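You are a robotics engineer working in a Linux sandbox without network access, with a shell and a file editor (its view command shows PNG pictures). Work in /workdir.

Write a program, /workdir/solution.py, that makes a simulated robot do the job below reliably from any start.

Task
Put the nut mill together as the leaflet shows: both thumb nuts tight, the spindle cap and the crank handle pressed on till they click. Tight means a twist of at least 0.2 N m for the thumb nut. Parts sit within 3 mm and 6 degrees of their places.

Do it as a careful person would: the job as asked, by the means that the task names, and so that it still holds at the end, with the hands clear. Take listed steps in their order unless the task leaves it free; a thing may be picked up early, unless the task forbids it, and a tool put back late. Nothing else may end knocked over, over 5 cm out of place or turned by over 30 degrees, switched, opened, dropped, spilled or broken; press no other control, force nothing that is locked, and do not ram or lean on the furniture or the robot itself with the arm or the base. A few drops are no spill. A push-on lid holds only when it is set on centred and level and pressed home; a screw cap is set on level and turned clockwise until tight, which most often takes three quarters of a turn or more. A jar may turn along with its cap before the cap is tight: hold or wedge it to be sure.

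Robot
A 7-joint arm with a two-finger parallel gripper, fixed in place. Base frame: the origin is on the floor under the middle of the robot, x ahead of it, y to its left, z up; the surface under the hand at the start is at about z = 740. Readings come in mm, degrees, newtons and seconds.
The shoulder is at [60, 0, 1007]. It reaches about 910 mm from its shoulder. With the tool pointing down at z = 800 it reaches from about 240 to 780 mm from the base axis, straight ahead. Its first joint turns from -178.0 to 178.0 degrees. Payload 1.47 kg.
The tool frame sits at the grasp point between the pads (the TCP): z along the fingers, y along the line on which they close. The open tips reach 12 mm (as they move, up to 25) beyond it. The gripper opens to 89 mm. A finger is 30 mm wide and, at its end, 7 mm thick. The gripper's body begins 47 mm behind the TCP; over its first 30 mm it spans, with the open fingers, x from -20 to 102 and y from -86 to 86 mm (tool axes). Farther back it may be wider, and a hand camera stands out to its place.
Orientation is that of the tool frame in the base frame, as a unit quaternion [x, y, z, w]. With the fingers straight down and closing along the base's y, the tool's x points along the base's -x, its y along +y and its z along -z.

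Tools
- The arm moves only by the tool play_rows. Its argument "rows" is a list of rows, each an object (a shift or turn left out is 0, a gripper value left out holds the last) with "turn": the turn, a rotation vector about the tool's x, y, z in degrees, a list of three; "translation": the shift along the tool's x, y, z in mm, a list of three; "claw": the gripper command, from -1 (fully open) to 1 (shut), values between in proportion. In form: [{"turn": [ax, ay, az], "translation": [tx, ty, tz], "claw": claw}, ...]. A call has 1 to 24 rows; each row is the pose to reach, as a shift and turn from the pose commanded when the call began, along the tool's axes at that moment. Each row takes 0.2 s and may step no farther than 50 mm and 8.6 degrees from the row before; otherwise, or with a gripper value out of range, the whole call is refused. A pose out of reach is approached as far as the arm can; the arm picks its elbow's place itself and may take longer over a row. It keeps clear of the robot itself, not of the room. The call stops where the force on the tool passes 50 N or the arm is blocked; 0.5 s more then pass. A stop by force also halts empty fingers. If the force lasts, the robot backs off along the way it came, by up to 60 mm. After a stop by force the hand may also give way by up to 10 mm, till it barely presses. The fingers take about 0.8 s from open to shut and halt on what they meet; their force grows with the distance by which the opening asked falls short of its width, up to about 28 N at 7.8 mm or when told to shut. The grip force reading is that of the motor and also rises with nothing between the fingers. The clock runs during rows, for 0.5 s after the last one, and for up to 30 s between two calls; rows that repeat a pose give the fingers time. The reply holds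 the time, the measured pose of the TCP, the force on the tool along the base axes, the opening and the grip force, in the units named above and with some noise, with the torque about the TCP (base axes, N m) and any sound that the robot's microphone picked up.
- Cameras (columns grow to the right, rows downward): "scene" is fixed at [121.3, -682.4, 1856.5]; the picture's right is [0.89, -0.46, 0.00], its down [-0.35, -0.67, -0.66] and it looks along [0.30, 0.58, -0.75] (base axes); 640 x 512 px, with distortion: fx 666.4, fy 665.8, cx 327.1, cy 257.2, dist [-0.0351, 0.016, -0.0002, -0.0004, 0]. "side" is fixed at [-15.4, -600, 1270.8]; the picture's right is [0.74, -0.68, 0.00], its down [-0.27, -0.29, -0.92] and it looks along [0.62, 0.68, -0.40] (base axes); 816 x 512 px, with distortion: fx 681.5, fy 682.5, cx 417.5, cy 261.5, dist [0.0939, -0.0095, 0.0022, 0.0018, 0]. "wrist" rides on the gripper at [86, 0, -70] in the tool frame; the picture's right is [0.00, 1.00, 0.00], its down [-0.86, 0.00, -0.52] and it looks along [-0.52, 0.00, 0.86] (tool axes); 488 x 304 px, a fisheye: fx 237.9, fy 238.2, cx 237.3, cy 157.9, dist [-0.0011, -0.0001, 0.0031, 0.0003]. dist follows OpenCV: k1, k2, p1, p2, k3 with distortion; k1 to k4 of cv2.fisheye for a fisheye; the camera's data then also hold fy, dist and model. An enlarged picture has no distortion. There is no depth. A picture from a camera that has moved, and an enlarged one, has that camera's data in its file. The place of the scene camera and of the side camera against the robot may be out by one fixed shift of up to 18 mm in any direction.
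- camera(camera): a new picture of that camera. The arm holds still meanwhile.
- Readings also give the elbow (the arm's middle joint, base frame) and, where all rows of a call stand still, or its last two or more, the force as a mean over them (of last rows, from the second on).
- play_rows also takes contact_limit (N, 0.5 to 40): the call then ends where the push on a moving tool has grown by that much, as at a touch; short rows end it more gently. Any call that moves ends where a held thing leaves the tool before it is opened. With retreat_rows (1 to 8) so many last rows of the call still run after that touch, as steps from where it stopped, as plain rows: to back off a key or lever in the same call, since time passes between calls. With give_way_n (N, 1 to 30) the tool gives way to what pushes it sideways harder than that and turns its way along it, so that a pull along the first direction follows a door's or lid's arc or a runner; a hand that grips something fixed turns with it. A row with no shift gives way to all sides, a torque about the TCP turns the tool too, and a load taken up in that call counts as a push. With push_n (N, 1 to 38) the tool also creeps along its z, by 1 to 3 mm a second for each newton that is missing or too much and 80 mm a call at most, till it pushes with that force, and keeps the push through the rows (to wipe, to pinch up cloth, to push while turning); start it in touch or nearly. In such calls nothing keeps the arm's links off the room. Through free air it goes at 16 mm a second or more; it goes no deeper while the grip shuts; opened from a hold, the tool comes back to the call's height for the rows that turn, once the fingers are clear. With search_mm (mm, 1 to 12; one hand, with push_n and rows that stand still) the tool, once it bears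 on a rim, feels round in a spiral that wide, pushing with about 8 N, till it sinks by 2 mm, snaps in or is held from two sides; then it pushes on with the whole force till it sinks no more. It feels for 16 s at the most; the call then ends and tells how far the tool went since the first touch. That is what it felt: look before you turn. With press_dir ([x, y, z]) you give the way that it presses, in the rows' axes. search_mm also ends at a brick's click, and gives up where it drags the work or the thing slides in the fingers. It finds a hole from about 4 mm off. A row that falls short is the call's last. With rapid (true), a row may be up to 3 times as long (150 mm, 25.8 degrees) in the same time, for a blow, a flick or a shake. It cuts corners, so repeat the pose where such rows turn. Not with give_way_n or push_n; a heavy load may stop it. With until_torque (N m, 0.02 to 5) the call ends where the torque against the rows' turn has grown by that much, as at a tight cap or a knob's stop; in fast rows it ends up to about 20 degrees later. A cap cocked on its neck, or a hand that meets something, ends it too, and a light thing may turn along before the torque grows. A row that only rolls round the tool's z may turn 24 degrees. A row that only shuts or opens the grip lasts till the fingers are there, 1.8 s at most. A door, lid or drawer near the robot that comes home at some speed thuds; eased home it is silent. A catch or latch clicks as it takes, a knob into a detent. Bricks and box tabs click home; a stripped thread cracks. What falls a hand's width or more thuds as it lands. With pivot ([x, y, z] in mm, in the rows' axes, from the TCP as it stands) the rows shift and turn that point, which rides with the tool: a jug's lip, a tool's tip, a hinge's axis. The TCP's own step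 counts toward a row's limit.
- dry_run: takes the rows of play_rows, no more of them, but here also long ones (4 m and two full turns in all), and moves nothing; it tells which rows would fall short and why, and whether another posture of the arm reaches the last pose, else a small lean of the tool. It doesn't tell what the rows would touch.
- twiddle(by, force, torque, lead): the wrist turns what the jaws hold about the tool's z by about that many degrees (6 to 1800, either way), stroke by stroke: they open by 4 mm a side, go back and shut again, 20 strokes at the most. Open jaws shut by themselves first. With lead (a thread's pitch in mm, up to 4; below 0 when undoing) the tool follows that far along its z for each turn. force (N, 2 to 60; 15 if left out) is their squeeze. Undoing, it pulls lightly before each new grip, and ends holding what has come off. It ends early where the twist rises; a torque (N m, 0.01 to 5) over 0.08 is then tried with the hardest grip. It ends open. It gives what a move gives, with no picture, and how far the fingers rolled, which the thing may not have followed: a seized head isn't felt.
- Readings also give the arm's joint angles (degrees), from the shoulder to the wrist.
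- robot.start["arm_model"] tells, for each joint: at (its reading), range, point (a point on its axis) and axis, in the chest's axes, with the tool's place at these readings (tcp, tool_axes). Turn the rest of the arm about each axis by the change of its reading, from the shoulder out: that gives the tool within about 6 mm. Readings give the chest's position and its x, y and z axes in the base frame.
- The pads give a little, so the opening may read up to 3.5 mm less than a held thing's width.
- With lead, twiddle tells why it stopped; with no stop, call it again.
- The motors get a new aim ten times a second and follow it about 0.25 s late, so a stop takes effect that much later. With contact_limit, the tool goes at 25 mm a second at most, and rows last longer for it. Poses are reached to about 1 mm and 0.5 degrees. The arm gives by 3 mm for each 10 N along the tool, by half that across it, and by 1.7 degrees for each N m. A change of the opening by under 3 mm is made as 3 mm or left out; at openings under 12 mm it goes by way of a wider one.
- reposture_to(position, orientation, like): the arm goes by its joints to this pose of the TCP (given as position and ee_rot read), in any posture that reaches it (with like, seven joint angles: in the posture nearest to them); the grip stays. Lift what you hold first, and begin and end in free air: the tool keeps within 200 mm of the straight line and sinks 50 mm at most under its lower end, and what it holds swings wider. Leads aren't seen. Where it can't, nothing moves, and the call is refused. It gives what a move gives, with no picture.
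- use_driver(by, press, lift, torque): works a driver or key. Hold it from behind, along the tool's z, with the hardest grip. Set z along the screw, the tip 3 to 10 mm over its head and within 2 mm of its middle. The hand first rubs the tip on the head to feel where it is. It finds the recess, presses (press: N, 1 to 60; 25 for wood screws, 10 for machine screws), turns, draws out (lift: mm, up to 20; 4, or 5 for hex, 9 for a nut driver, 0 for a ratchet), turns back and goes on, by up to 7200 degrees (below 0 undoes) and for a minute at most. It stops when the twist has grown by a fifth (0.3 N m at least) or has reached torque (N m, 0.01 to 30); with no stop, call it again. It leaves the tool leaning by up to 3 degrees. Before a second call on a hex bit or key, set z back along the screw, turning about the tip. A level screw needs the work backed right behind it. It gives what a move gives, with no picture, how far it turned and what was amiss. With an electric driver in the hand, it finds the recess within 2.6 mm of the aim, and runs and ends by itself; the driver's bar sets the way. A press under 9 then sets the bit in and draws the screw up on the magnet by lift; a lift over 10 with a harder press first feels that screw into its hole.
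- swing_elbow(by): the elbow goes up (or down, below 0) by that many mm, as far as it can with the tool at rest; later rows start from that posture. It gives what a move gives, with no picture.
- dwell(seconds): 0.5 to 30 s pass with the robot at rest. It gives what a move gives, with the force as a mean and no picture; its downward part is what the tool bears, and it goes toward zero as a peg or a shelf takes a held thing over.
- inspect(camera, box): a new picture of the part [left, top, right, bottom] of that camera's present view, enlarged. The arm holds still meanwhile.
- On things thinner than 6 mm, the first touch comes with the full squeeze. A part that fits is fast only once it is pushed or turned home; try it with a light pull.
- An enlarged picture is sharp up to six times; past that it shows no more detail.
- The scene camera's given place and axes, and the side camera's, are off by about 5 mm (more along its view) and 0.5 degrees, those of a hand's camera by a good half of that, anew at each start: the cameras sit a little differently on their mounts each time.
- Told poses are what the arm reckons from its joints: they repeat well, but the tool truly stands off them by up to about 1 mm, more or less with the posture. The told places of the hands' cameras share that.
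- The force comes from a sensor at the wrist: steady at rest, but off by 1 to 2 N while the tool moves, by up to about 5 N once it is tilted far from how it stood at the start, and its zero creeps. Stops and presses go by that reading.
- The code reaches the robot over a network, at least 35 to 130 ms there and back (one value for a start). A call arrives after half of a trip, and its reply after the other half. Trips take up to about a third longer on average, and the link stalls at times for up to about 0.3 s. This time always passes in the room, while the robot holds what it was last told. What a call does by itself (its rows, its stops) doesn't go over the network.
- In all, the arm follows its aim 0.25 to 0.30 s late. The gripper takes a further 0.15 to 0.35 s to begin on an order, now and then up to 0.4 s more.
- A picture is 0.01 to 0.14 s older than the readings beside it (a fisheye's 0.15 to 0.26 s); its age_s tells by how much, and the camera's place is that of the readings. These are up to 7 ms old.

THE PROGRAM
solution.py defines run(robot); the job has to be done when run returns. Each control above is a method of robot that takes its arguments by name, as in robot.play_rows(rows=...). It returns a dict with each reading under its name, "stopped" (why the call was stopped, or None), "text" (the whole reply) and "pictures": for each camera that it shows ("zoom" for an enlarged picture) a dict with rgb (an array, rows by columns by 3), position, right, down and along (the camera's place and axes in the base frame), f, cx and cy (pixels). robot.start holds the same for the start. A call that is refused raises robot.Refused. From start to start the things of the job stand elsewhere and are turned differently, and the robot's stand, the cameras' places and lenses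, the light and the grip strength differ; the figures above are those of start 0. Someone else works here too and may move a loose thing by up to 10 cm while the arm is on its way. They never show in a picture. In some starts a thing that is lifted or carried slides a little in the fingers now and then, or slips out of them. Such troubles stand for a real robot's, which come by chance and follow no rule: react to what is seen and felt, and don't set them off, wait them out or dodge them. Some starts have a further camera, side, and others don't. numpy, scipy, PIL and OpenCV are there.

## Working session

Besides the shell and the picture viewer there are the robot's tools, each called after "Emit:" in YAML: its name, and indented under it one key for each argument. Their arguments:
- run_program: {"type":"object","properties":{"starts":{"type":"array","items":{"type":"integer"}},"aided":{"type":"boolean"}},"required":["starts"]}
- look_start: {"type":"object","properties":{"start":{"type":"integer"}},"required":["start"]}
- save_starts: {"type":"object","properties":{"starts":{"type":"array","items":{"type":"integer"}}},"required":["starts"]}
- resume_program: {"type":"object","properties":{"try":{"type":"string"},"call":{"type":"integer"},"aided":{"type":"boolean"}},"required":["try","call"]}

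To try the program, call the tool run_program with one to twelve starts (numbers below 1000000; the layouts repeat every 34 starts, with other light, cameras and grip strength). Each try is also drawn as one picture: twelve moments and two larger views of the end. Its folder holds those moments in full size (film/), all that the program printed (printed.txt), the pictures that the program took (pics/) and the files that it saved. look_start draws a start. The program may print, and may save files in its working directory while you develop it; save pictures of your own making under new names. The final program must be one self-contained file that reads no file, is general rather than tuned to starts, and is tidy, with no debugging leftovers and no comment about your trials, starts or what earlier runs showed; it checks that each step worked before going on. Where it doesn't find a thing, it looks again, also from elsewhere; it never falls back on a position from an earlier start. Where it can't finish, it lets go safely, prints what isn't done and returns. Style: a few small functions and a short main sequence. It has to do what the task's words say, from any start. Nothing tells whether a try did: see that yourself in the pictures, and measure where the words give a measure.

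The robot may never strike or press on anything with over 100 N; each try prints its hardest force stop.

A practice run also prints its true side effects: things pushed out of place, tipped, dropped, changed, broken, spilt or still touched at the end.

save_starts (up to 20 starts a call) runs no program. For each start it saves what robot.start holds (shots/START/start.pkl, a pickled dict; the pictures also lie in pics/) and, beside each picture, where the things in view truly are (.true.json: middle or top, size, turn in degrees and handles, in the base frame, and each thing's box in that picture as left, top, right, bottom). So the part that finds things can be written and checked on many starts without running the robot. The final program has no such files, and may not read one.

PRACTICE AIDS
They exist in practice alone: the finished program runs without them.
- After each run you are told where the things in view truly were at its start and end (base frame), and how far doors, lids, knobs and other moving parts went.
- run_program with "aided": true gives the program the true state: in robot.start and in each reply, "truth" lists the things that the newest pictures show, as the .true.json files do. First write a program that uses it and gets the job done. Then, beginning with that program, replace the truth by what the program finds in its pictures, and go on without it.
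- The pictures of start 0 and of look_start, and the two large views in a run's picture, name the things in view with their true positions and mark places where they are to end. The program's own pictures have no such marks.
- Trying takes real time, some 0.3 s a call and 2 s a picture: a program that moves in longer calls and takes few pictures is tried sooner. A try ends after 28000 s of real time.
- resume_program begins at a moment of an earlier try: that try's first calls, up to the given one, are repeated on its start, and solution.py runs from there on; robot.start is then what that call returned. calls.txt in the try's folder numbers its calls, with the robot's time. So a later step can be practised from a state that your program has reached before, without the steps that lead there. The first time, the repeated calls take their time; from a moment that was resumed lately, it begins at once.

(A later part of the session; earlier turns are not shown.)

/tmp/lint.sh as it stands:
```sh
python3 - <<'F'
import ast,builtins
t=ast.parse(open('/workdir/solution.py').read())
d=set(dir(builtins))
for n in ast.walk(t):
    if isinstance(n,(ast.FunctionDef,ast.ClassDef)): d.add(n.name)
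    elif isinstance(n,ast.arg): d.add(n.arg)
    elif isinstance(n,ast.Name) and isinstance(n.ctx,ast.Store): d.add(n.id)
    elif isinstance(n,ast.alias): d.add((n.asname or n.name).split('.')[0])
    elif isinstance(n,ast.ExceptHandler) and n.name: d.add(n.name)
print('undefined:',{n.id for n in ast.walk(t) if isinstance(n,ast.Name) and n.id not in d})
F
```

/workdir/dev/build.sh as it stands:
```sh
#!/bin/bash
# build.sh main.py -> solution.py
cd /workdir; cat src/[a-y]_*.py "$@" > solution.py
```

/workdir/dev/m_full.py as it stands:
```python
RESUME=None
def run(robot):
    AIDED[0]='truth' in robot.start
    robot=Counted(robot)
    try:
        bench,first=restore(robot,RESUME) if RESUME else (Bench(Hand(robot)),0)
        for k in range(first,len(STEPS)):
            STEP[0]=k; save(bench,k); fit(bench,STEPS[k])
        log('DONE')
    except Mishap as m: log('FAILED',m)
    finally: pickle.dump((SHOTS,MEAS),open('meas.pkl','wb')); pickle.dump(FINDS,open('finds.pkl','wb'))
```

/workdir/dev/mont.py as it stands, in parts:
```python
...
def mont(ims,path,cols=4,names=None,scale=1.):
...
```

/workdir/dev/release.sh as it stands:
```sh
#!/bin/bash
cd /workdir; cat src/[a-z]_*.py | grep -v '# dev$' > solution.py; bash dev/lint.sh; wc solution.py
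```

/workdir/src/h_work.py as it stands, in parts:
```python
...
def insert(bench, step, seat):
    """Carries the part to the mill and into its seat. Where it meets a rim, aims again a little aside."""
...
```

```bash
cd /workdir && grep -n "see red\|MISHAP" runs/023_start42/log.txt | cut -c1-140 | head -40; grep -n "see collar\|MISHAP" runs/017_start8/log.txt | cut -c1-140 | head -20; cat dev/mont.py
```

```text
292:[442]    see red ring 0.89 0.79 d [-0.56 -1.07  0.  ] turn [-0.  0.  0.] err [1.2 0.7 0. ] t0
293:[444]    see red ring 0.84 0.95 d [ 0.02  0.11 -0.  ] turn [0. 0. 0.] err [1.2 0.6 0. ] t0
295:[448]    see red ring 0.79 0.95 d [0.65 0.08 0.  ] turn [ 0. -0. -0.] err [1.9 0.5 0. ] t0
298:[451] MISHAP the part has slipped out of the fingers False hand at [225.25 315.47 247.1 ] TRUE [213.9 332.5   0. ] tilt 0 yaw 140.0
302:[472]    see red ring 0.89 0.78 d [-0.39  0.43 -0.  ] turn [ 0.  0. -0.] err [ 1.   0.7 -0. ] t0
303:[474]    see red ring 0.84 0.93 d [ 0.36  0.07 -0.  ] turn [0. 0. 0.] err [ 1.3  0.5 -0. ] t0
305:[478]    see red ring 0.79 0.97 d [ 0.2   0.12 -0.  ] turn [ 0. -0. -0.] err [ 1.5  0.4 -0. ] t0
308:[481] MISHAP the part has slipped out of the fingers False hand at [215.85 332.23 174.3 ] TRUE [242.1 354.6   0. ] tilt 180 yaw 121.0
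313:[504]    see red ring 0.89 0.76 d [0.56 0.53 0.  ] turn [-0. -0.  0.] err [ 0.6 -0.7 -0. ] t180
314:[506]    see red ring 0.85 0.92 d [ 0.01 -0.36  0.  ] turn [-0. -0. -0.] err [ 1.  -0.6 -0. ] t180
316:[510]    see red ring 0.79 0.94 d [0.41 0.14 0.  ] turn [-0. -0. -0.] err [ 1. -1. -0.] t180
319:[514] MISHAP the part has slipped out of the fingers False hand at [ 82.52 153.43 265.9 ] TRUE [ 99.8 186.8   0. ] tilt 180 yaw 126.0
323:[535]    see red ring 0.88 0.82 d [0.14 0.25 0.  ] turn [-0.  0. -0.] err [ 0.6 -0.3 -0. ] t180
324:[537]    see red ring 0.87 0.94 d [ 0.19 -0.59 -0.  ] turn [-0. -0.  0.] err [ 0.9  0.2 -0. ] t180
326:[541]    see red ring 0.83 0.96 d [ 0.01 -0.1  -0.  ] turn [-0. -0.  0.] err [ 0.9  0.3 -0. ] t180
328:[545]    see red ring 0.71 0.97 d [-0.01 -0.37  0.05] turn [ 0.11  0.01 -0.  ] err [ 1.   1.  -0.1] t180
329:[545]    see red ring 0.71 0.96 d [-0.01 -0.37  0.05] turn [ 0.11  0.01 -0.  ] err [ 1.   1.  -0.1] t180
333:[550]    see red ring 0.71 0.96 d [-0.01 -0.04  0.03] turn [ 0.09 -0.01  0.  ] err [1.3 0.5 0. ] t180
334:[550]    see red ring 0.71 0.96 d [-0.01 -0.04  0.03] turn [ 0.09 -0.01  0.  ] err [1.3 0.5 0. ] t180
339:[560]    see red ring 0.79 0.97 d [ 0.68 -0.01 -0.12] turn [ 0.04 -0.02  0.  ] err [1.2 1.  0.1] t180
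340:[560]    see red ring 0.53 0.48 d [ 0.02  0.01 -1.93] turn [ 0.   -0.01  0.  ] err [0.6 0.9 1.9] t180
405:[648] MISHAP the part has slipped out of the fingers False hand at [ -4.8  181.86 162.2 ] 
271:[413]    see collar 0.85 0.86 d [0.84 0.49 0.  ] turn [ 0.  0. -0.] err [ 0.6 -1.2 -0. ] t0
272:[415]    see collar 0.82 0.92 d [-0.61 -0.56 -0.  ] turn [ 0.  0. -0.] err [ 0.3 -0.4 -0. ] t0
274:[419]    see collar 0.75 0.95 d [0.08 0.17 0.  ] turn [ 0.  0. -0.] err [ 0.3 -0.6 -0. ] t0
277:[423] MISHAP the part has slipped out of the fingers False hand at [ 71.33  21.78 267.8 ] TRUE [91.5 55.8  0. ] tilt 180 yaw 143.0
278:[426]    see collar 0.08 0.15 d [ 0.31 -0.63 -0.3 ] turn [ 0.  0. -0.] err [ 35.8 102.2 154.3] t180
279:[426]    see collar 0.06 0.15 d [-0.02  0.02 -6.39] turn [-0.  0.  0.] err [ 35.7 101.5 160.4] t180
281:[429]    see collar 0.11 0.19 d [ 0.7  -0.07  0.03] turn [0. 0. 0.] err [ 35.7 100.8 154. ] t180
282:[429]    see collar 0.05 0.19 d [  0.07   0.02 -45.65] turn [-0.01 -0.   -0.  ] err [ 35.8 101.5 199.6] t180
284:[433]    see collar -0.05 0.17 d [ 0.68  0.17 -0.36] turn [-0. -0.  0.] err [ 35.8 102.2 154.4] t180
285:[433]    see collar -0.02 0.13 d [ -0.07   0.05 -47.82] turn [0. 0. 0.] err [ 35.7 101.5 201.8] t180
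289:[449]    see collar 0.86 0.90 d [0.39 1.06 0.  ] turn [ 0. -0.  0.] err [-0.1  0.2 -0. ] t180
290:[451]    see collar 0.84 0.95 d [ 0.03 -0.04 -0.  ] turn [ 0. -0. -0.] err [-0.1  0.2  0. ] t180
292:[455]    see collar 0.74 0.97 d [ 0.1 -0.2 -0. ] turn [ 0. -0.  0.] err [ 0. -0.  0.] t180
294:[460]    see collar 0.65 0.96 d [-0.01  0.19 -0.08] turn [ 0.07 -0.02 -0.  ] err [0.7 0.5 0.1] t180
295:[460]    see collar 0.65 0.96 d [-0.38  0.2   0.21] turn [ 0.55 -0.27 -0.  ] err [ 0.4  0.2 -0.2] t180
299:[465]    see collar 0.64 0.96 d [-0.01  0.   -0.01] turn [ 0.06 -0.02 -0.  ] err [0.8 0.6 0.2] t180
300:[465]    see collar 0.65 0.96 d [-0.38 -0.    0.29] turn [ 0.5  -0.26 -0.  ] err [ 0.5  0.4 -0.1] t180
305:[475]    see collar 0.77 0.91 d [ 0.55 -0.53  0.81] turn [ 0.01 -0.02 -0.  ] err [ 0.4  0.2 -0.8] t180
306:[475]    see collar 0.31 0.35 d [ 0.   -0.02 -4.14] turn [-0. -0.  0.] err [ 0.3 -0.5  4.1] t180
416:[626] MISHAP the cap does not go in True hand at [  9.17  -9.61 225.3 ] TRUE [  3.1  -2.5 192. ] tilt 35 yaw 64.0
from PIL import Image, ImageDraw
import numpy as np
def mont(ims,path,cols=4,names=None,scale=1.):
    ims=[Image.fromarray(i) if isinstance(i,np.ndarray) else (Image.open(i).convert('RGB') if isinstance(i,str) else i) for i in ims]
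    if scale!=1: ims=[i.resize((int(i.width*scale),int(i.height*scale)),Image.LANCZOS) for i in ims]
    w=max(i.width for i in ims); h=max(i.height for i in ims)
    im=Image.new('RGB',(w*min(cols,len(ims)),h*((len(ims)+cols-1)//cols))); d=ImageDraw.Draw(im)
    for k,i in enumerate(ims):
        im.paste(i,(k%cols*w,k//cols*h))
        if names: d.text((k%cols*w+3,k//cols*h+3),str(names[k]),fill=(255,0,255))
    im.save(path)
```

```bash
cd /workdir && python3 - <<'E'
import sys; sys.path.insert(0,'dev')
from mont import *
L=[('023_start42','o448_red_ring'),('023_start42','o510_red_ring'),('017_start8','o419_collar'),('017_start8','o455_collar'),('025_start50','o443_nut'),('025_start50','o473_nut')]
mont(['runs/%s/%s.png'%l for l in L],'/tmp/m.png',2,[l[1] for l in L],1.2)
E
```

```text
(no output)
```

View /tmp/m.png

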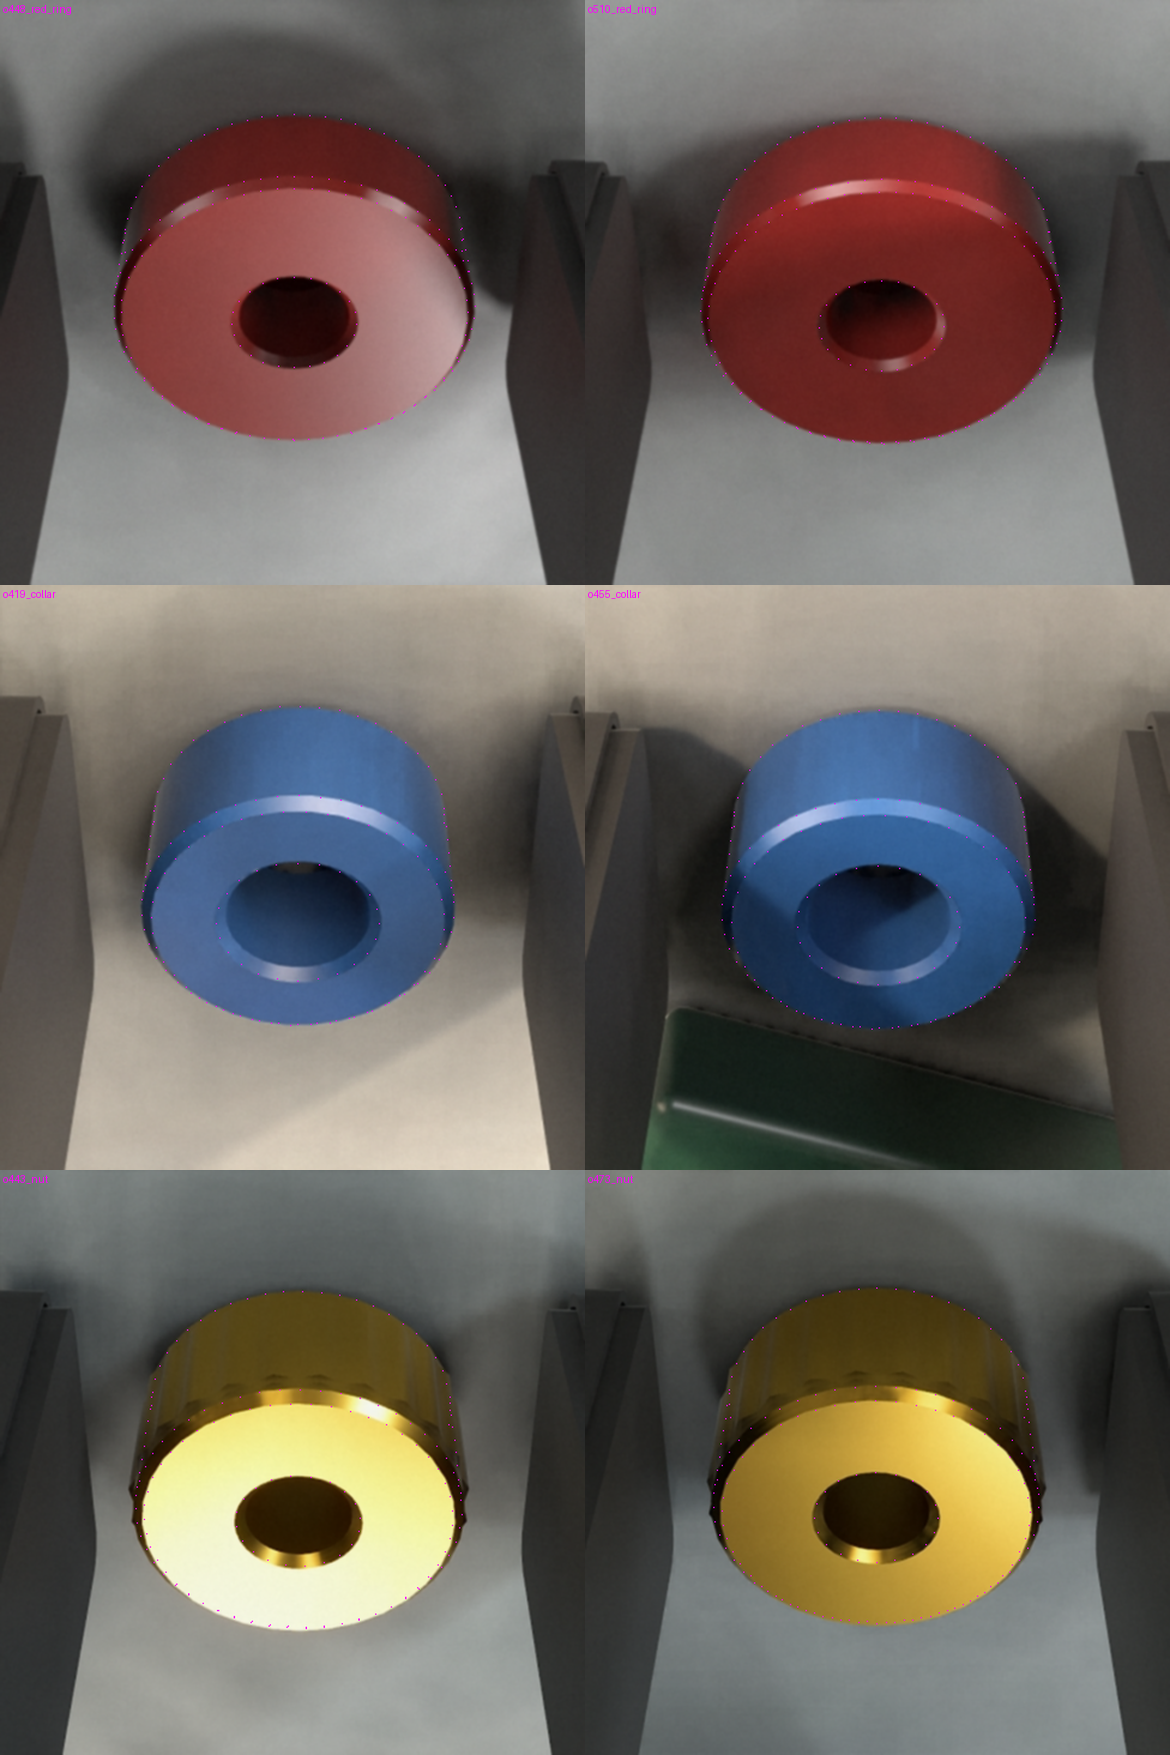

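```bash
cd /workdir && bash dev/release.sh | tail -3; rm -rf dev/src_029; cp -r src dev/src_029; bash dev/build.sh dev/common.py dev/m_full.py
```

```text
undefined: set()
 1478  8562 69349 solution.py
```

Emit:
run_program:
  starts: [17,18,19,20,21,22,23,79,80,81]
  aided: true

```text
start 17: the program ran to its end; ended at 1215 s after 571 calls; force stops 0; side effects: none; picture: runs/029_start17/film.png
truly, at the start (base frame, mm): nut mill base middle [608.0, 89.0, 825.0], turned -6.0 degrees; meal cup middle [495.0, 235.0, 764.0], turned 81.0 degrees; mill deck middle [783.0, 302.0, 750.0], turned -95.0 degrees; burr ring middle [361.0, -31.0, 754.0], turned 3.0 degrees; burr spindle middle [739.0, 196.0, 813.0], turned -108.0 degrees; feed auger middle [631.0, -53.0, 756.0], turned -102.0 degrees; copper hopper middle [718.0, -132.0, 766.0], turned -106.0 degrees; spacer sleeve middle [824.0, 71.0, 777.0], turned -92.0 degrees; spacer sleeve middle [831.0, -84.0, 777.0], turned -89.0 degrees; mill bridge middle [747.0, 11.0, 744.0], turned -70.0 degrees; blue thrust collar middle [677.0, -32.0, 746.0], turned 71.0 degrees; red setting ring middle [479.0, -109.0, 745.0], turned -83.0 degrees; mill crank middle [470.0, 0.0, 756.0], turned -118.0 degrees; thumb nut middle [573.0, -37.0, 747.0], turned -62.0 degrees; thumb nut middle [599.0, 245.0, 747.0], turned 20.0 degrees; spindle cap middle [600.0, -169.0, 749.0], turned -26.0 degrees
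truly, at the end (base frame, mm): nut mill base middle [608.0, 89.0, 825.0], turned -6.0 degrees; meal cup middle [608.0, 78.0, 776.0], turned -6.0 degrees; mill deck middle [608.0, 89.0, 816.0], turned 174.0 degrees; burr ring middle [608.0, 90.0, 826.0], turned 12.0 degrees; burr spindle middle [608.0, 89.0, 874.0], turned -122.0 degrees; feed auger middle [608.0, 89.0, 857.0], turned -110.0 degrees; copper hopper middle [607.0, 90.0, 853.0], turned -83.0 degrees; spacer sleeve middle [657.0, 84.0, 849.0], turned 67.0 degrees; spacer sleeve middle [558.0, 94.0, 849.0], turned -80.0 degrees; mill bridge middle [607.0, 89.0, 890.0], turned -6.0 degrees; blue thrust collar middle [608.0, 90.0, 900.0], turned 126.0 degrees; red setting ring middle [608.0, 89.0, 912.0], turned -59.0 degrees; mill crank middle [640.0, 86.0, 932.0], turned -6.0 degrees; thumb nut middle [658.0, 84.0, 901.0], turned -18.0 degrees; thumb nut middle [558.0, 94.0, 901.0], turned -45.0 degrees; spindle cap middle [608.0, 90.0, 943.0], turned -9.0 degrees
DONE

start 18: the program ran to its end; ended at 1315 s after 676 calls; force stops 0; side effects: none; picture: runs/029_start18/film.png
truly, at the start (base frame, mm): nut mill base middle [559.0, 172.0, 825.0], turned -99.0 degrees; meal cup middle [414.0, 359.0, 764.0], turned 110.0 degrees; mill deck middle [706.0, 355.0, 750.0], turned -117.0 degrees; burr ring middle [392.0, -62.0, 754.0], turned -150.0 degrees; burr spindle middle [764.0, 198.0, 813.0], turned -100.0 degrees; feed auger middle [508.0, 55.0, 756.0], turned -160.0 degrees; copper hopper middle [836.0, -111.0, 766.0], turned 89.0 degrees; spacer sleeve middle [772.0, 86.0, 777.0], turned -95.0 degrees; spacer sleeve middle [676.0, -44.0, 777.0], turned -62.0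 degrees; mill bridge middle [703.0, 137.0, 744.0], turned -90.0 degrees; blue thrust collar middle [401.0, 109.0, 746.0], turned 36.0 degrees; red setting ring middle [757.0, -75.0, 745.0], turned 67.0 degrees; mill crank middle [579.0, -39.0, 756.0], turned 122.0 degrees; thumb nut middle [581.0, 47.0, 747.0], turned -70.0 degrees; thumb nut middle [661.0, 5.0, 747.0], turned 123.0 degrees; spindle cap middle [633.0, 59.0, 749.0], turned 145.0 degrees
truly, at the end (base frame, mm): nut mill base middle [559.0, 172.0, 825.0], turned -99.0 degrees; meal cup middle [548.0, 173.0, 776.0], turned -99.0 degrees; mill deck middle [558.0, 171.0, 816.0], turned -99.0 degrees; burr ring middle [558.0, 170.0, 826.0], turned -99.0 degrees; burr spindle middle [559.0, 171.0, 874.0], turned -102.0 degrees; feed auger middle [558.0, 171.0, 857.0], turned -157.0 degrees; copper hopper middle [557.0, 171.0, 853.0], turned 106.0 degrees; spacer sleeve middle [550.0, 122.0, 849.0], turned -91.0 degrees; spacer sleeve middle [566.0, 221.0, 849.0], turned -13.0 degrees; mill bridge middle [558.0, 171.0, 890.0], turned -99.0 degrees; blue thrust collar middle [559.0, 171.0, 900.0], turned 56.0 degrees; red setting ring middle [558.0, 170.0, 912.0], turned 132.0 degrees; mill crank middle [553.0, 138.0, 932.0], turned -100.0 degrees; thumb nut middle [567.0, 221.0, 901.0], turned 86.0 degrees; thumb nut middle [551.0, 122.0, 901.0], turned -137.0 degrees; spindle cap middle [559.0, 171.0, 943.0], turned -139.0 degrees
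the deck does not go in; looking again
DONE

start 19: the program ran to its end; ended at 398 s after 282 calls; force stops 0; side effects: none; picture: runs/029_start19/film.png
truly, at the start (base frame, mm): nut mill base middle [613.0, 99.0, 825.0], turned 174.0 degrees; meal cup middle [560.0, 310.0, 764.0], turned -93.0 degrees; mill deck middle [710.0, 303.0, 750.0], turned -14.0 degrees; burr ring middle [473.0, -48.0, 754.0], turned 166.0 degrees; burr spindle middle [734.0, 179.0, 813.0], turned -83.0 degrees; feed auger middle [651.0, 208.0, 756.0], turned 107.0 degrees; copper hopper middle [625.0, -60.0, 766.0], turned 1.0 degrees; spacer sleeve middle [737.0, 60.0, 777.0], turned -102.0 degrees; spacer sleeve middle [783.0, 72.0, 777.0], turned -94.0 degrees; mill bridge middle [430.0, 232.0, 744.0], turned -52.0 degrees; blue thrust collar middle [467.0, 44.0, 746.0], turned 152.0 degrees; red setting ring middle [452.0, -183.0, 745.0], turned -86.0 degrees; mill crank middle [728.0, -99.0, 756.0], turned -11.0 degrees; thumb nut middle [457.0, 141.0, 747.0], turned 13.0 degrees; thumb nut middle [546.0, -31.0, 747.0], turned -177.0 degrees; spindle cap middle [743.0, -168.0, 749.0], turned -89.0 degrees
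truly, at the end (base frame, mm): nut mill base middle [613.0, 99.0, 825.0], turned 174.0 degrees; meal cup middle [615.0, 110.0, 776.0], turned 174.0 degrees; mill deck middle [612.0, 99.0, 816.0], turned -7.0 degrees; burr ring middle [456.0, 24.0, 754.0], turned -157.0 degrees; burr spindle middle [734.0, 179.0, 813.0], turned -83.0 degrees; feed auger middle [651.0, 208.0, 756.0], turned 107.0 degrees; copper hopper middle [625.0, -60.0, 766.0], turned 1.0 degrees; spacer sleeve middle [737.0, 60.0, 777.0], turned -102.0 degrees; spacer sleeve middle [783.0, 72.0, 777.0], turned -94.0 degrees; mill bridge middle [430.0, 232.0, 744.0], turned -52.0 degrees; blue thrust collar middle [468.0, 55.0, 746.0], turned 148.0 degrees; red setting ring middle [452.0, -183.0, 745.0], turned -86.0 degrees; mill crank middle [728.0, -99.0, 756.0], turned -11.0 degrees; thumb nut middle [457.0, 141.0, 747.0], turned 13.0 degrees; thumb nut middle [546.0, -31.0, 747.0], turned -177.0 degrees; spindle cap middle [743.0, -168.0, 749.0], turned -89.0 degrees
the part has slipped out of the fingers; looking again
FAILED the burr ring cannot be found

start 20: the program ran to its end; ended at 1363 s after 635 calls; force stops 0; side effects: none; picture: runs/029_start20/film.png
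truly, at the start (base frame, mm): nut mill base middle [595.0, 54.0, 825.0], turned -11.0 degrees; meal cup middle [539.0, 276.0, 764.0], turned -81.0 degrees; mill deck middle [716.0, 258.0, 750.0], turned 165.0 degrees; burr ring middle [608.0, -197.0, 754.0], turned -18.0 degrees; burr spindle middle [767.0, 100.0, 813.0], turned -88.0 degrees; feed auger middle [530.0, 195.0, 756.0], turned -153.0 degrees; copper hopper middle [727.0, -176.0, 766.0], turned -5.0 degrees; spacer sleeve middle [766.0, -11.0, 777.0], turned -63.0 degrees; spacer sleeve middle [657.0, -93.0, 777.0], turned -90.0 degrees; mill bridge middle [710.0, 20.0, 744.0], turned -90.0 degrees; blue thrust collar middle [447.0, 107.0, 746.0], turned 167.0 degrees; red setting ring middle [441.0, -61.0, 745.0], turned 112.0 degrees; mill crank middle [526.0, -177.0, 756.0], turned -72.0 degrees; thumb nut middle [396.0, 155.0, 747.0], turned 25.0 degrees; thumb nut middle [550.0, -88.0, 747.0], turned -32.0 degrees; spindle cap middle [345.0, -220.0, 749.0], turned -2.0 degrees
truly, at the end (base frame, mm): nut mill base middle [595.0, 54.0, 825.0], turned -11.0 degrees; meal cup middle [593.0, 43.0, 776.0], turned -11.0 degrees; mill deck middle [595.0, 54.0, 816.0], turned 169.0 degrees; burr ring middle [595.0, 54.0, 826.0], turned 1.0 degrees; burr spindle middle [595.0, 55.0, 874.0], turned -80.0 degrees; feed auger middle [595.0, 54.0, 857.0], turned -155.0 degrees; copper hopper middle [594.0, 54.0, 853.0], turned 15.0 degrees; spacer sleeve middle [546.0, 63.0, 849.0], turned -104.0 degrees; spacer sleeve middle [644.0, 44.0, 849.0], turned -86.0 degrees; mill bridge middle [595.0, 54.0, 890.0], turned 169.0 degrees; blue thrust collar middle [596.0, 54.0, 900.0], turned 125.0 degrees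; red setting ring middle [596.0, 54.0, 912.0], turned 130.0 degrees; mill crank middle [628.0, 48.0, 932.0], turned -12.0 degrees; thumb nut middle [546.0, 63.0, 901.0], turned -3.0 degrees; thumb nut middle [644.0, 44.0, 901.0], turned -41.0 degrees; spindle cap middle [596.0, 55.0, 943.0], turned 37.0 degrees
the hopper has moved; looking again
DONE

start 21: the program ran to its end; ended at 1165 s after 566 calls; force stops 0; side effects: none; picture: runs/029_start21/film.png
truly, at the start (base frame, mm): nut mill base middle [530.0, 60.0, 825.0], turned -90.0 degrees; meal cup middle [376.0, 74.0, 764.0], turned -98.0 degrees; mill deck middle [682.0, 257.0, 750.0], turned -86.0 degrees; burr ring middle [567.0, -248.0, 754.0], turned -63.0 degrees; burr spindle middle [715.0, 113.0, 813.0], turned -66.0 degrees; feed auger middle [489.0, -193.0, 756.0], turned 14.0 degrees; copper hopper middle [696.0, -183.0, 766.0], turned 152.0 degrees; spacer sleeve middle [736.0, -8.0, 777.0], turned -109.0 degrees; spacer sleeve middle [602.0, -102.0, 777.0], turned -118.0 degrees; mill bridge middle [641.0, 67.0, 744.0], turned 97.0 degrees; blue thrust collar middle [540.0, -148.0, 746.0], turned -113.0 degrees; red setting ring middle [578.0, -45.0, 745.0], turned 160.0 degrees; mill crank middle [367.0, -152.0, 756.0], turned 103.0 degrees; thumb nut middle [442.0, -113.0, 747.0], turned -121.0 degrees; thumb nut middle [396.0, -26.0, 747.0], turned 86.0 degrees; spindle cap middle [415.0, -214.0, 749.0], turned 9.0 degrees
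truly, at the end (base frame, mm): nut mill base middle [530.0, 60.0, 825.0], turned -90.0 degrees; meal cup middle [519.0, 60.0, 776.0], turned -90.0 degrees; mill deck middle [530.0, 60.0, 816.0], turned -89.0 degrees; burr ring middle [530.0, 60.0, 826.0], turned 13.0 degrees; burr spindle middle [531.0, 60.0, 874.0], turned -91.0 degrees; feed auger middle [531.0, 60.0, 857.0], turned 62.0 degrees; copper hopper middle [531.0, 60.0, 853.0], turned -145.0 degrees; spacer sleeve middle [531.0, 110.0, 849.0], turned 10.0 degrees; spacer sleeve middle [530.0, 10.0, 849.0], turned -58.0 degrees; mill bridge middle [531.0, 60.0, 890.0], turned -90.0 degrees; blue thrust collar middle [531.0, 59.0, 900.0], turned -8.0 degrees; red setting ring middle [532.0, 59.0, 912.0], turned 157.0 degrees; mill crank middle [531.0, 26.0, 932.0], turned -92.0 degrees; thumb nut middle [530.0, 10.0, 901.0], turned -42.0 degrees; thumb nut middle [530.0, 110.0, 901.0], turned 164.0 degrees; spindle cap middle [532.0, 59.0, 943.0], turned 44.0 degrees
DONE

start 22: the program ran to its end; ended at 1741 s after 1252 calls; force stops 0; side effects: none; picture: runs/029_start22/film.png
truly, at the start (base frame, mm): nut mill base middle [273.0, 3.0, 825.0], turned -93.0 degrees; meal cup middle [428.0, 253.0, 764.0], turned 3.0 degrees; mill deck middle [637.0, 288.0, 750.0], turned -81.0 degrees; burr ring middle [519.0, 148.0, 754.0], turned 79.0 degrees; burr spindle middle [678.0, 114.0, 813.0], turned -118.0 degrees; feed auger middle [306.0, -190.0, 756.0], turned 105.0 degrees; copper hopper middle [680.0, -164.0, 766.0], turned -95.0 degrees; spacer sleeve middle [725.0, 35.0, 777.0], turned -90.0 degrees; spacer sleeve middle [725.0, -37.0, 777.0], turned -91.0 degrees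; mill bridge middle [570.0, -33.0, 744.0], turned -124.0 degrees; blue thrust collar middle [593.0, 71.0, 746.0], turned 141.0 degrees; red setting ring middle [441.0, -115.0, 745.0], turned -73.0 degrees; mill crank middle [677.0, 20.0, 756.0], turned -109.0 degrees; thumb nut middle [369.0, 110.0, 747.0], turned 45.0 degrees; thumb nut middle [534.0, 256.0, 747.0], turned -127.0 degrees; spindle cap middle [576.0, -213.0, 749.0], turned -68.0 degrees
truly, at the end (base frame, mm): nut mill base middle [273.0, 3.0, 825.0], turned -93.0 degrees; meal cup middle [427.0, 243.0, 764.0], turned 0.0 degrees; mill deck middle [637.0, 288.0, 750.0], turned -81.0 degrees; burr ring middle [519.0, 148.0, 754.0], turned 79.0 degrees; burr spindle middle [678.0, 114.0, 813.0], turned -118.0 degrees; feed auger middle [306.0, -190.0, 756.0], turned 105.0 degrees; copper hopper middle [680.0, -164.0, 766.0], turned -95.0 degrees; spacer sleeve middle [725.0, 35.0, 777.0], turned -90.0 degrees; spacer sleeve middle [725.0, -37.0, 777.0], turned -91.0 degrees; mill bridge middle [570.0, -33.0, 744.0], turned -124.0 degrees; blue thrust collar middle [593.0, 71.0, 746.0], turned 141.0 degrees; red setting ring middle [441.0, -115.0, 745.0], turned -73.0 degrees; mill crank middle [677.0, 20.0, 756.0], turned -109.0 degrees; thumb nut middle [369.0, 110.0, 747.0], turned 45.0 degrees; thumb nut middle [534.0, 256.0, 747.0], turned -127.0 degrees; spindle cap middle [576.0, -213.0, 749.0], turned -68.0 degrees
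the cup does not go in; looking again
the cup does not go in; looking again
the cup does not go in; looking again
the cup does not go in; looking again
the cup does not go in; looking again
the cup does not go in; looking again
the cup does not go in; looking again
the cup does not go in; looking again
the cup does not go in; looking again
the cup does not go in; looking again
the cup does not go in; looking again
the cup does not go in; looking again
FAILED the cup could not be fitted

start 23: the program ran to its end; ended at 1530 s after 774 calls; force stops 0; side effects: none; picture: runs/029_start23/film.png
truly, at the start (base frame, mm): nut mill base middle [415.0, 104.0, 825.0], turned -57.0 degrees; meal cup middle [572.0, 278.0, 764.0], turned -81.0 degrees; mill deck middle [706.0, 259.0, 750.0], turned -92.0 degrees; burr ring middle [608.0, -7.0, 754.0], turned 84.0 degrees; burr spindle middle [771.0, 85.0, 813.0], turned -80.0 degrees; feed auger middle [750.0, -202.0, 756.0], turned -24.0 degrees; copper hopper middle [661.0, -174.0, 766.0], turned -93.0 degrees; spacer sleeve middle [771.0, -29.0, 777.0], turned -74.0 degrees; spacer sleeve middle [791.0, 13.0, 777.0], turned -115.0 degrees; mill bridge middle [672.0, -28.0, 744.0], turned -89.0 degrees; blue thrust collar middle [552.0, -100.0, 746.0], turned 118.0 degrees; red setting ring middle [470.0, -203.0, 745.0], turned 165.0 degrees; mill crank middle [384.0, -81.0, 756.0], turned -70.0 degrees; thumb nut middle [571.0, 175.0, 747.0], turned -121.0 degrees; thumb nut middle [596.0, 108.0, 747.0], turned 41.0 degrees; spindle cap middle [690.0, -252.0, 749.0], turned 66.0 degrees
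truly, at the end (base frame, mm): nut mill base middle [415.0, 104.0, 825.0], turned -57.0 degrees; meal cup middle [405.0, 98.0, 776.0], turned -57.0 degrees; mill deck middle [416.0, 104.0, 816.0], turned -57.0 degrees; burr ring middle [417.0, 104.0, 826.0], turned 72.0 degrees; burr spindle middle [416.0, 104.0, 874.0], turned -58.0 degrees; feed auger middle [416.0, 104.0, 857.0], turned -11.0 degrees; copper hopper middle [417.0, 104.0, 853.0], turned -90.0 degrees; spacer sleeve middle [388.0, 146.0, 849.0], turned -172.0 degrees; spacer sleeve middle [443.0, 62.0, 849.0], turned 174.0 degrees; mill bridge middle [415.0, 104.0, 890.0], turned -56.0 degrees; blue thrust collar middle [417.0, 104.0, 900.0], turned 137.0 degrees; red setting ring middle [417.0, 104.0, 912.0], turned -170.0 degrees; mill crank middle [434.0, 76.0, 932.0], turned -58.0 degrees; thumb nut middle [387.0, 146.0, 901.0], turned 38.0 degrees; thumb nut middle [442.0, 62.0, 901.0], turned -48.0 degrees; spindle cap middle [416.0, 104.0, 943.0], turned 101.0 degrees
the part has slipped out of the fingers; looking again
the part has slipped out of the fingers; looking again
the part has slipped out of the fingers; looking again
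the red ring has moved; looking again
DONE

start 79: the program ran to its end; ended at 1175 s after 575 calls; force stops 0; side effects: none; picture: runs/029_start79/film.png
truly, at the start (base frame, mm): nut mill base middle [574.0, 161.0, 825.0], turned 80.0 degrees; meal cup middle [558.0, 373.0, 764.0], turned -95.0 degrees; mill deck middle [726.0, 355.0, 750.0], turned 115.0 degrees; burr ring middle [396.0, 93.0, 754.0], turned 157.0 degrees; burr spindle middle [761.0, 236.0, 813.0], turned -91.0 degrees; feed auger middle [446.0, -45.0, 756.0], turned 58.0 degrees; copper hopper middle [719.0, -53.0, 766.0], turned 116.0 degrees; spacer sleeve middle [754.0, 70.0, 777.0], turned -106.0 degrees; spacer sleeve middle [773.0, 32.0, 777.0], turned -90.0 degrees; mill bridge middle [698.0, 92.0, 744.0], turned -76.0 degrees; blue thrust collar middle [512.0, -72.0, 746.0], turned 75.0 degrees; red setting ring middle [498.0, 41.0, 745.0], turned -43.0 degrees; mill crank middle [605.0, -108.0, 756.0], turned 7.0 degrees; thumb nut middle [463.0, 186.0, 747.0], turned 3.0 degrees; thumb nut middle [465.0, 275.0, 747.0], turned 34.0 degrees; spindle cap middle [505.0, -14.0, 749.0], turned -169.0 degrees
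truly, at the end (base frame, mm): nut mill base middle [574.0, 161.0, 825.0], turned 80.0 degrees; meal cup middle [585.0, 159.0, 776.0], turned 80.0 degrees; mill deck middle [573.0, 161.0, 816.0], turned 80.0 degrees; burr ring middle [572.0, 161.0, 826.0], turned 177.0 degrees; burr spindle middle [573.0, 161.0, 874.0], turned -100.0 degrees; feed auger middle [573.0, 161.0, 857.0], turned 79.0 degrees; copper hopper middle [573.0, 160.0, 853.0], turned 152.0 degrees; spacer sleeve middle [582.0, 210.0, 849.0], turned -71.0 degrees; spacer sleeve middle [565.0, 112.0, 849.0], turned 5.0 degrees; mill bridge middle [573.0, 161.0, 890.0], turned 80.0 degrees; blue thrust collar middle [573.0, 161.0, 900.0], turned -145.0 degrees; red setting ring middle [573.0, 162.0, 912.0], turned 97.0 degrees; mill crank middle [579.0, 195.0, 932.0], turned 80.0 degrees; thumb nut middle [565.0, 112.0, 901.0], turned -110.0 degrees; thumb nut middle [582.0, 210.0, 901.0], turned 83.0 degrees; spindle cap middle [574.0, 162.0, 943.0], turned -149.0 degrees
DONE

start 80: the program ran to its end; ended at 1391 s after 670 calls; force stops 0; side effects: none; picture: runs/029_start80/film.png
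truly, at the start (base frame, mm): nut mill base middle [564.0, 126.0, 825.0], turned 18.0 degrees; meal cup middle [528.0, 289.0, 764.0], turned -83.0 degrees; mill deck middle [721.0, 353.0, 750.0], turned -93.0 degrees; burr ring middle [583.0, -130.0, 754.0], turned 156.0 degrees; burr spindle middle [781.0, 225.0, 813.0], turned -90.0 degrees; feed auger middle [423.0, 107.0, 756.0], turned -127.0 degrees; copper hopper middle [760.0, -53.0, 766.0], turned -96.0 degrees; spacer sleeve middle [720.0, 171.0, 777.0], turned -86.0 degrees; spacer sleeve middle [765.0, 71.0, 777.0], turned -118.0 degrees; mill bridge middle [711.0, 72.0, 744.0], turned -81.0 degrees; blue thrust collar middle [426.0, 36.0, 746.0], turned -114.0 degrees; red setting ring middle [826.0, -143.0, 745.0], turned -27.0 degrees; mill crank middle [489.0, -80.0, 756.0], turned 132.0 degrees; thumb nut middle [445.0, 159.0, 747.0], turned 70.0 degrees; thumb nut middle [714.0, 259.0, 747.0], turned 152.0 degrees; spindle cap middle [625.0, 6.0, 749.0], turned 44.0 degrees
truly, at the end (base frame, mm): nut mill base middle [564.0, 126.0, 825.0], turned 18.0 degrees; meal cup middle [567.0, 115.0, 776.0], turned 18.0 degrees; mill deck middle [564.0, 127.0, 816.0], turned -162.0 degrees; burr ring middle [564.0, 127.0, 826.0], turned -172.0 degrees; burr spindle middle [563.0, 127.0, 874.0], turned -87.0 degrees; feed auger middle [563.0, 127.0, 857.0], turned -173.0 degrees; copper hopper middle [563.0, 128.0, 853.0], turned -80.0 degrees; spacer sleeve middle [612.0, 142.0, 849.0], turned -68.0 degrees; spacer sleeve middle [516.0, 111.0, 849.0], turned -169.0 degrees; mill bridge middle [564.0, 126.0, 890.0], turned 18.0 degrees; blue thrust collar middle [563.0, 127.0, 900.0], turned -81.0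 degrees; red setting ring middle [564.0, 128.0, 912.0], turned 5.0 degrees; mill crank middle [595.0, 138.0, 932.0], turned 19.0 degrees; thumb nut middle [611.0, 142.0, 901.0], turned 30.0 degrees; thumb nut middle [516.0, 111.0, 901.0], turned 138.0 degrees; spindle cap middle [564.0, 127.0, 943.0], turned 80.0 degrees
the part has slipped out of the fingers; looking again
DONE

start 81: the program ran to its end; ended at 506 s after 371 calls; force stops 0; side effects: none; picture: runs/029_start81/film.png
truly, at the start (base frame, mm): nut mill base middle [520.0, 136.0, 825.0], turned -86.0 degrees; meal cup middle [433.0, 301.0, 764.0], turned -12.0 degrees; mill deck middle [659.0, 325.0, 750.0], turned -177.0 degrees; burr ring middle [566.0, 8.0, 754.0], turned -77.0 degrees; burr spindle middle [703.0, 214.0, 813.0], turned -90.0 degrees; feed auger middle [389.0, 37.0, 756.0], turned -121.0 degrees; copper hopper middle [668.0, -138.0, 766.0], turned 180.0 degrees; spacer sleeve middle [710.0, 28.0, 777.0], turned -108.0 degrees; spacer sleeve middle [709.0, -55.0, 777.0], turned -89.0 degrees; mill bridge middle [653.0, 43.0, 744.0], turned 99.0 degrees; blue thrust collar middle [405.0, 108.0, 746.0], turned 132.0 degrees; red setting ring middle [459.0, -32.0, 745.0], turned -135.0 degrees; mill crank middle [284.0, -77.0, 756.0], turned -154.0 degrees; thumb nut middle [518.0, 301.0, 747.0], turned 60.0 degrees; thumb nut middle [705.0, 152.0, 747.0], turned -45.0 degrees; spindle cap middle [646.0, -64.0, 749.0], turned 99.0 degrees
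truly, at the end (base frame, mm): nut mill base middle [520.0, 136.0, 825.0], turned -86.0 degrees; meal cup middle [345.0, 371.0, 764.0], turned -175.0 degrees; mill deck middle [659.0, 325.0, 750.0], turned -177.0 degrees; burr ring middle [566.0, 8.0, 754.0], turned -77.0 degrees; burr spindle middle [703.0, 214.0, 813.0], turned -90.0 degrees; feed auger middle [389.0, 37.0, 756.0], turned -121.0 degrees; copper hopper middle [668.0, -138.0, 766.0], turned 180.0 degrees; spacer sleeve middle [710.0, 28.0, 777.0], turned -108.0 degrees; spacer sleeve middle [709.0, -55.0, 777.0], turned -89.0 degrees; mill bridge middle [653.0, 43.0, 744.0], turned 99.0 degrees; blue thrust collar middle [405.0, 108.0, 746.0], turned 132.0 degrees; red setting ring middle [459.0, -32.0, 745.0], turned -135.0 degrees; mill crank middle [284.0, -77.0, 756.0], turned -154.0 degrees; thumb nut middle [518.0, 301.0, 747.0], turned 60.0 degrees; thumb nut middle [705.0, 152.0, 747.0], turned -45.0 degrees; spindle cap middle [646.0, -64.0, 749.0], turned 99.0 degrees
the part has slipped out of the fingers; looking again
something is in the way of the cup; looking again
something is in the way of the cup; looking again
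something is in the way of the cup; looking again
something is in the way of the cup; looking again
something is in the way of the cup; looking again
something is in the way of the cup; looking again
something is in the way of the cup; looking again
something is in the way of the cup; looking again
something is in the way of the cup; looking again
something is in the way of the cup; looking again
something is in the way of the cup; looking again
FAILED the cup could not be fitted
```

```bash
cd /workdir; head -64 runs/029_start22/log.txt | cut -c1-190
```

```text
[50] find base | 0.49 0.00 [275.   6.] up | 0.34 0.00 [266.   7.] up | 0.32 0.00 [273.  -6.] up | 0.25 0.00 [286.   6.] up
[60] leaflet 0.63 [746.97  50.99 740.  ] -90.00
[60] find cup | 0.68 0.00 [428. 272.] up | 0.41 0.00 [427. 282.] up | 0.38 0.00 [428. 242.] up | 0.35 0.00 [438. 272.] up
[60] knob [0.04 0.23]
[60] find deck | 0.66 0.00 [636. 287.] up | 0.35 0.00 [637. 278.] up | 0.30 0.00 [635. 298.] up | 0.04 0.27 [625. 454.] up
[60] find hopper | 0.69 0.05 [ 680. -164.] up | 0.32 0.00 [ 674. -170.] up | 0.31 0.02 [ 676. -156.] up | 0.27 0.04 [ 686. -158.] up
[60] find bridge | 0.61 0.00 [569. -33.] up | 0.33 0.10 [552. 643.] up | 0.32 0.11 [568. 643.] up | 0.31 0.12 [537. 643.] up
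[60] find red ring | 0.75 0.00 [ 440. -114.] up | 0.14 0.41 [493. 596.] up | 0.07 0.37 [677. 119.] up | 0.04 0.42 [557. 595.] up
[60] find nut | 0.80 0.00 [534. 256.] up | 0.74 0.00 [369. 110.] up | 0.10 0.29 [556. 426.] up | 0.10 0.30 [555. 537.] up
[60] find nut | 0.74 0.00 [369. 110.] up | 0.10 0.29 [556. 426.] up | 0.10 0.30 [555. 537.] up | 0.08 0.34 [497. 427.] up
[60] find collar | 0.64 0.00 [592.  71.] up | 0.22 0.30 [686.  51.] up | 0.13 0.35 [482. 702.] up | 0.12 0.39 [ 576. -213.] up
[60] find burr ring | 0.53 0.00 [520. 147.] up | 0.51 0.02 [482. 697.] up | 0.33 0.05 [520. 697.] up | 0.33 0.03 [630. 435.] up
[60] find spindle | 0.56 0.00 [677. 113.] up | 0.21 0.04 [631. 445.] up | 0.09 0.17 [494. 536.] up | 0.08 0.18 [496. 483.] up
[60] find sleeve | 0.68 0.00 [724. -37.] up | 0.68 0.00 [724.  35.] up | 0.16 0.13 [785. 672.] up | 0.08 0.16 [783. 692.] up
[60] find sleeve | 0.68 0.00 [724.  35.] up | 0.16 0.13 [785. 672.] up | 0.08 0.16 [783. 692.] up | 0.01 0.20 [762. 664.] up
[60] find auger | 0.62 0.00 [ 306. -188.] up | 0.25 0.31 [565. 683.] up | 0.23 0.00 [647. 696.] up | 0.17 0.11 [663. 671.] up
[60] find crank | 0.51 0.00 [675.  20.] up | 0.25 0.09 [820. 684.] up | 0.13 0.07 [633. 681.] up | -0.06 0.28 [533. 679.] up
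[60] find handle | 0.56 0.00 [457. 153.] up | 0.44 0.00 [495. 587.] up | 0.42 0.00 [497. 533.] up | 0.40 0.00 [555. 589.] up
[60] find cap | 0.57 0.00 [ 576. -213.] up | 0.27 0.16 [559. 531.] up | 0.22 0.19 [495. 588.] up | 0.19 0.26 [498. 425.] up
[60] mount [ 89.45  -0.25 -74.37] [-24.52 -24.44  87.52]
[60] === step 0 t 73.00
[60] UNTWIST [56.9, -68.3, -24.7, 145.9, -23.3, 99.7, -93.2]
[62] plan cup 2.61 [ 26.97 482.2  801.49 -24.45   0.  ] [  0.21 322.76 813.49  87.13   0.  ]
[64]    see cup 0.70 0.61 d [-0.3   0.32 -0.  ] turn [ 0.   -0.    0.39] err [ 0.1 -1.7 -0. ] t0
[64]    see cup 0.68 0.58 d [-0.37  0.39 -0.  ] turn [-0.   -0.    0.28] err [ 0.1 -1.7 -0. ] t0
[66]    see cup 0.73 0.66 d [-0.05 -0.06  0.  ] turn [-0.    0.   -0.21] err [ 0.1 -1.6 -0. ] t0
[69]       feel False left [0.14 0.08 0.11] f [ 0.09  0.16 -0.06] 20.40
[70]    see cup 0.74 0.66 d [0.11 0.68 0.  ] turn [-0.    0.    0.06] err [ 0.2 -2.3 -0. ] t0
[71]    grasped 4.80 [ 0.14  0.16 -0.06]
[74]    see cup 0.71 0.83 d [-0.24  0.68 -0.13] turn [0.02 0.2  0.13] err [ 2.4 -0.5  0.8] t0
[74]    see cup 0.68 0.77 d [-0.37 -0.01  1.14] turn [-0.1  -0.05  0.51] err [ 1.7 -0.6 -0.5] t0
[75]    see base 0.50 0.77 d [-0.72 -1.    0.  ] turn [-0.    0.    0.09] err [-0.2 -0.2  0. ] t0
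[75]    see base 0.48 0.68 d [-1.14 -1.09  0.  ] turn [0.   0.   0.76] err [-0.3 -0.6  0. ] t0
[77]    see base 0.55 0.81 d [0.18 0.35 0.  ] turn [ 0.    0.   -0.19] err [ 0.1 -0.1  0. ] t0
[77]    see base 0.55 0.81 d [0.18 0.35 0.  ] turn [ 0.    0.   -0.19] err [ 0.1 -0.1  0. ] t0
[78]    see cup 0.73 0.88 d [-0.13 -0.14  0.13] turn [0.03 0.12 0.04] err [ 2.4 -0.6  0.4] t0
[78]    see cup 0.71 0.78 d [ 0.11 -0.26  0.87] turn [-0.06 -0.16 -0.01] err [ 2.3 -0.3 -0.3] t0
[81]       feel True left [0.63 0.23 5.95] f [-0.05  0.16  0.16] 4.80
[83]       feel True left [-0.27  0.43  6.05] f [0.24 0.03 0.23] 4.80
[83]    lowered to 54.16
[85]       feel False left [ 0.    0.3  -0.54] f [ 0.13  0.1  -0.91] 4.80
[87]    see base 0.53 0.80 d [ 0.04 -0.24  0.  ] turn [ 0.   -0.    0.04] err [-0.1 -0.   0. ] t0
[87]    see base 0.53 0.79 d [ 0.04 -0.23  0.  ] turn [ 0.   -0.    0.05] err [-0.1 -0.   0. ] t0
[88]    see cup 0.72 0.89 d [-0.04  0.01  0.06] turn [-0.01  0.09 -0.05] err [ 1.4 -0.1  0.5] t1
[88]    see cup 0.73 0.83 d [ 0.01 -0.09  0.33] turn [-0.    0.04 -0.06] err [ 1.3 -0.1  0.2] t1
[91]       feel True left [0.36 0.68 6.1 ] f [-0.02 -0.17  0.29] 4.80
[93]       feel True left [-0.04  0.08  6.3 ] f [-0.24 -0.06  0.52] 4.80
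[93]    lowered to 54.35
[95]       feel False left [-0.2  -0.   -0.35] f [ 0.03  0.22 -0.79] 4.80
[97]    see base 0.54 0.83 d [0.13 0.02 0.  ] turn [ 0.    0.   -0.04] err [-0.1  0.1  0. ] t0
[97]    see base 0.54 0.83 d [0.13 0.02 0.  ] turn [ 0.    0.   -0.04] err [-0.1  0.1  0. ] t0
[98]    see cup 0.74 0.91 d [-0.05 -0.04 -0.16] turn [ 0.05  0.08 -0.01] err [ 1.3 -0.5  0.1] t0
[98]    see cup 0.69 0.80 d [ 0.15 -0.09  0.77] turn [-0.11 -0.23 -0.01] err [ 1.2 -0.3 -0.8] t0
[101]       feel True left [0.41 0.41 6.3 ] f [ 0.06 -0.01  0.23] 4.80
[103]       feel True left [0.01 1.21 6.  ] f [ 0.08 -0.13  0.25] 4.80
[103]    lowered to 54.15
[105]       feel False left [-0.9   0.2  -0.25] f [ 0.19  0.07 -0.8 ] 4.80
[107]    see base 0.52 0.81 d [-0.17 -0.08 -0.  ] turn [0. 0. 0.] err [-0.2 -0.1  0. ] t0
[107]    see base 0.52 0.80 d [-0.17 -0.09 -0.  ] turn [ 0.  0. -0.] err [-0.2 -0.1  0. ] t0
[108]    see cup 0.70 0.88 d [-0.03 -0.06  0.01] turn [0.02 0.04 0.01] err [ 1.9 -0.2  0.6] t1
[108]    see cup 0.72 0.80 d [ 0.03 -0.16  0.41] turn [ 0.02 -0.07  0.  ] err [ 1.8 -0.1  0.1] t1
[111]       feel True left [-0.05 -0.01  6.39] f [-0.14  0.18  0.25] 4.80
[113]       feel True left [ 0.15 -0.01  6.29] f [-0.16 -0.06  0.51] 4.80
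[113]    lowered to 54.15
```

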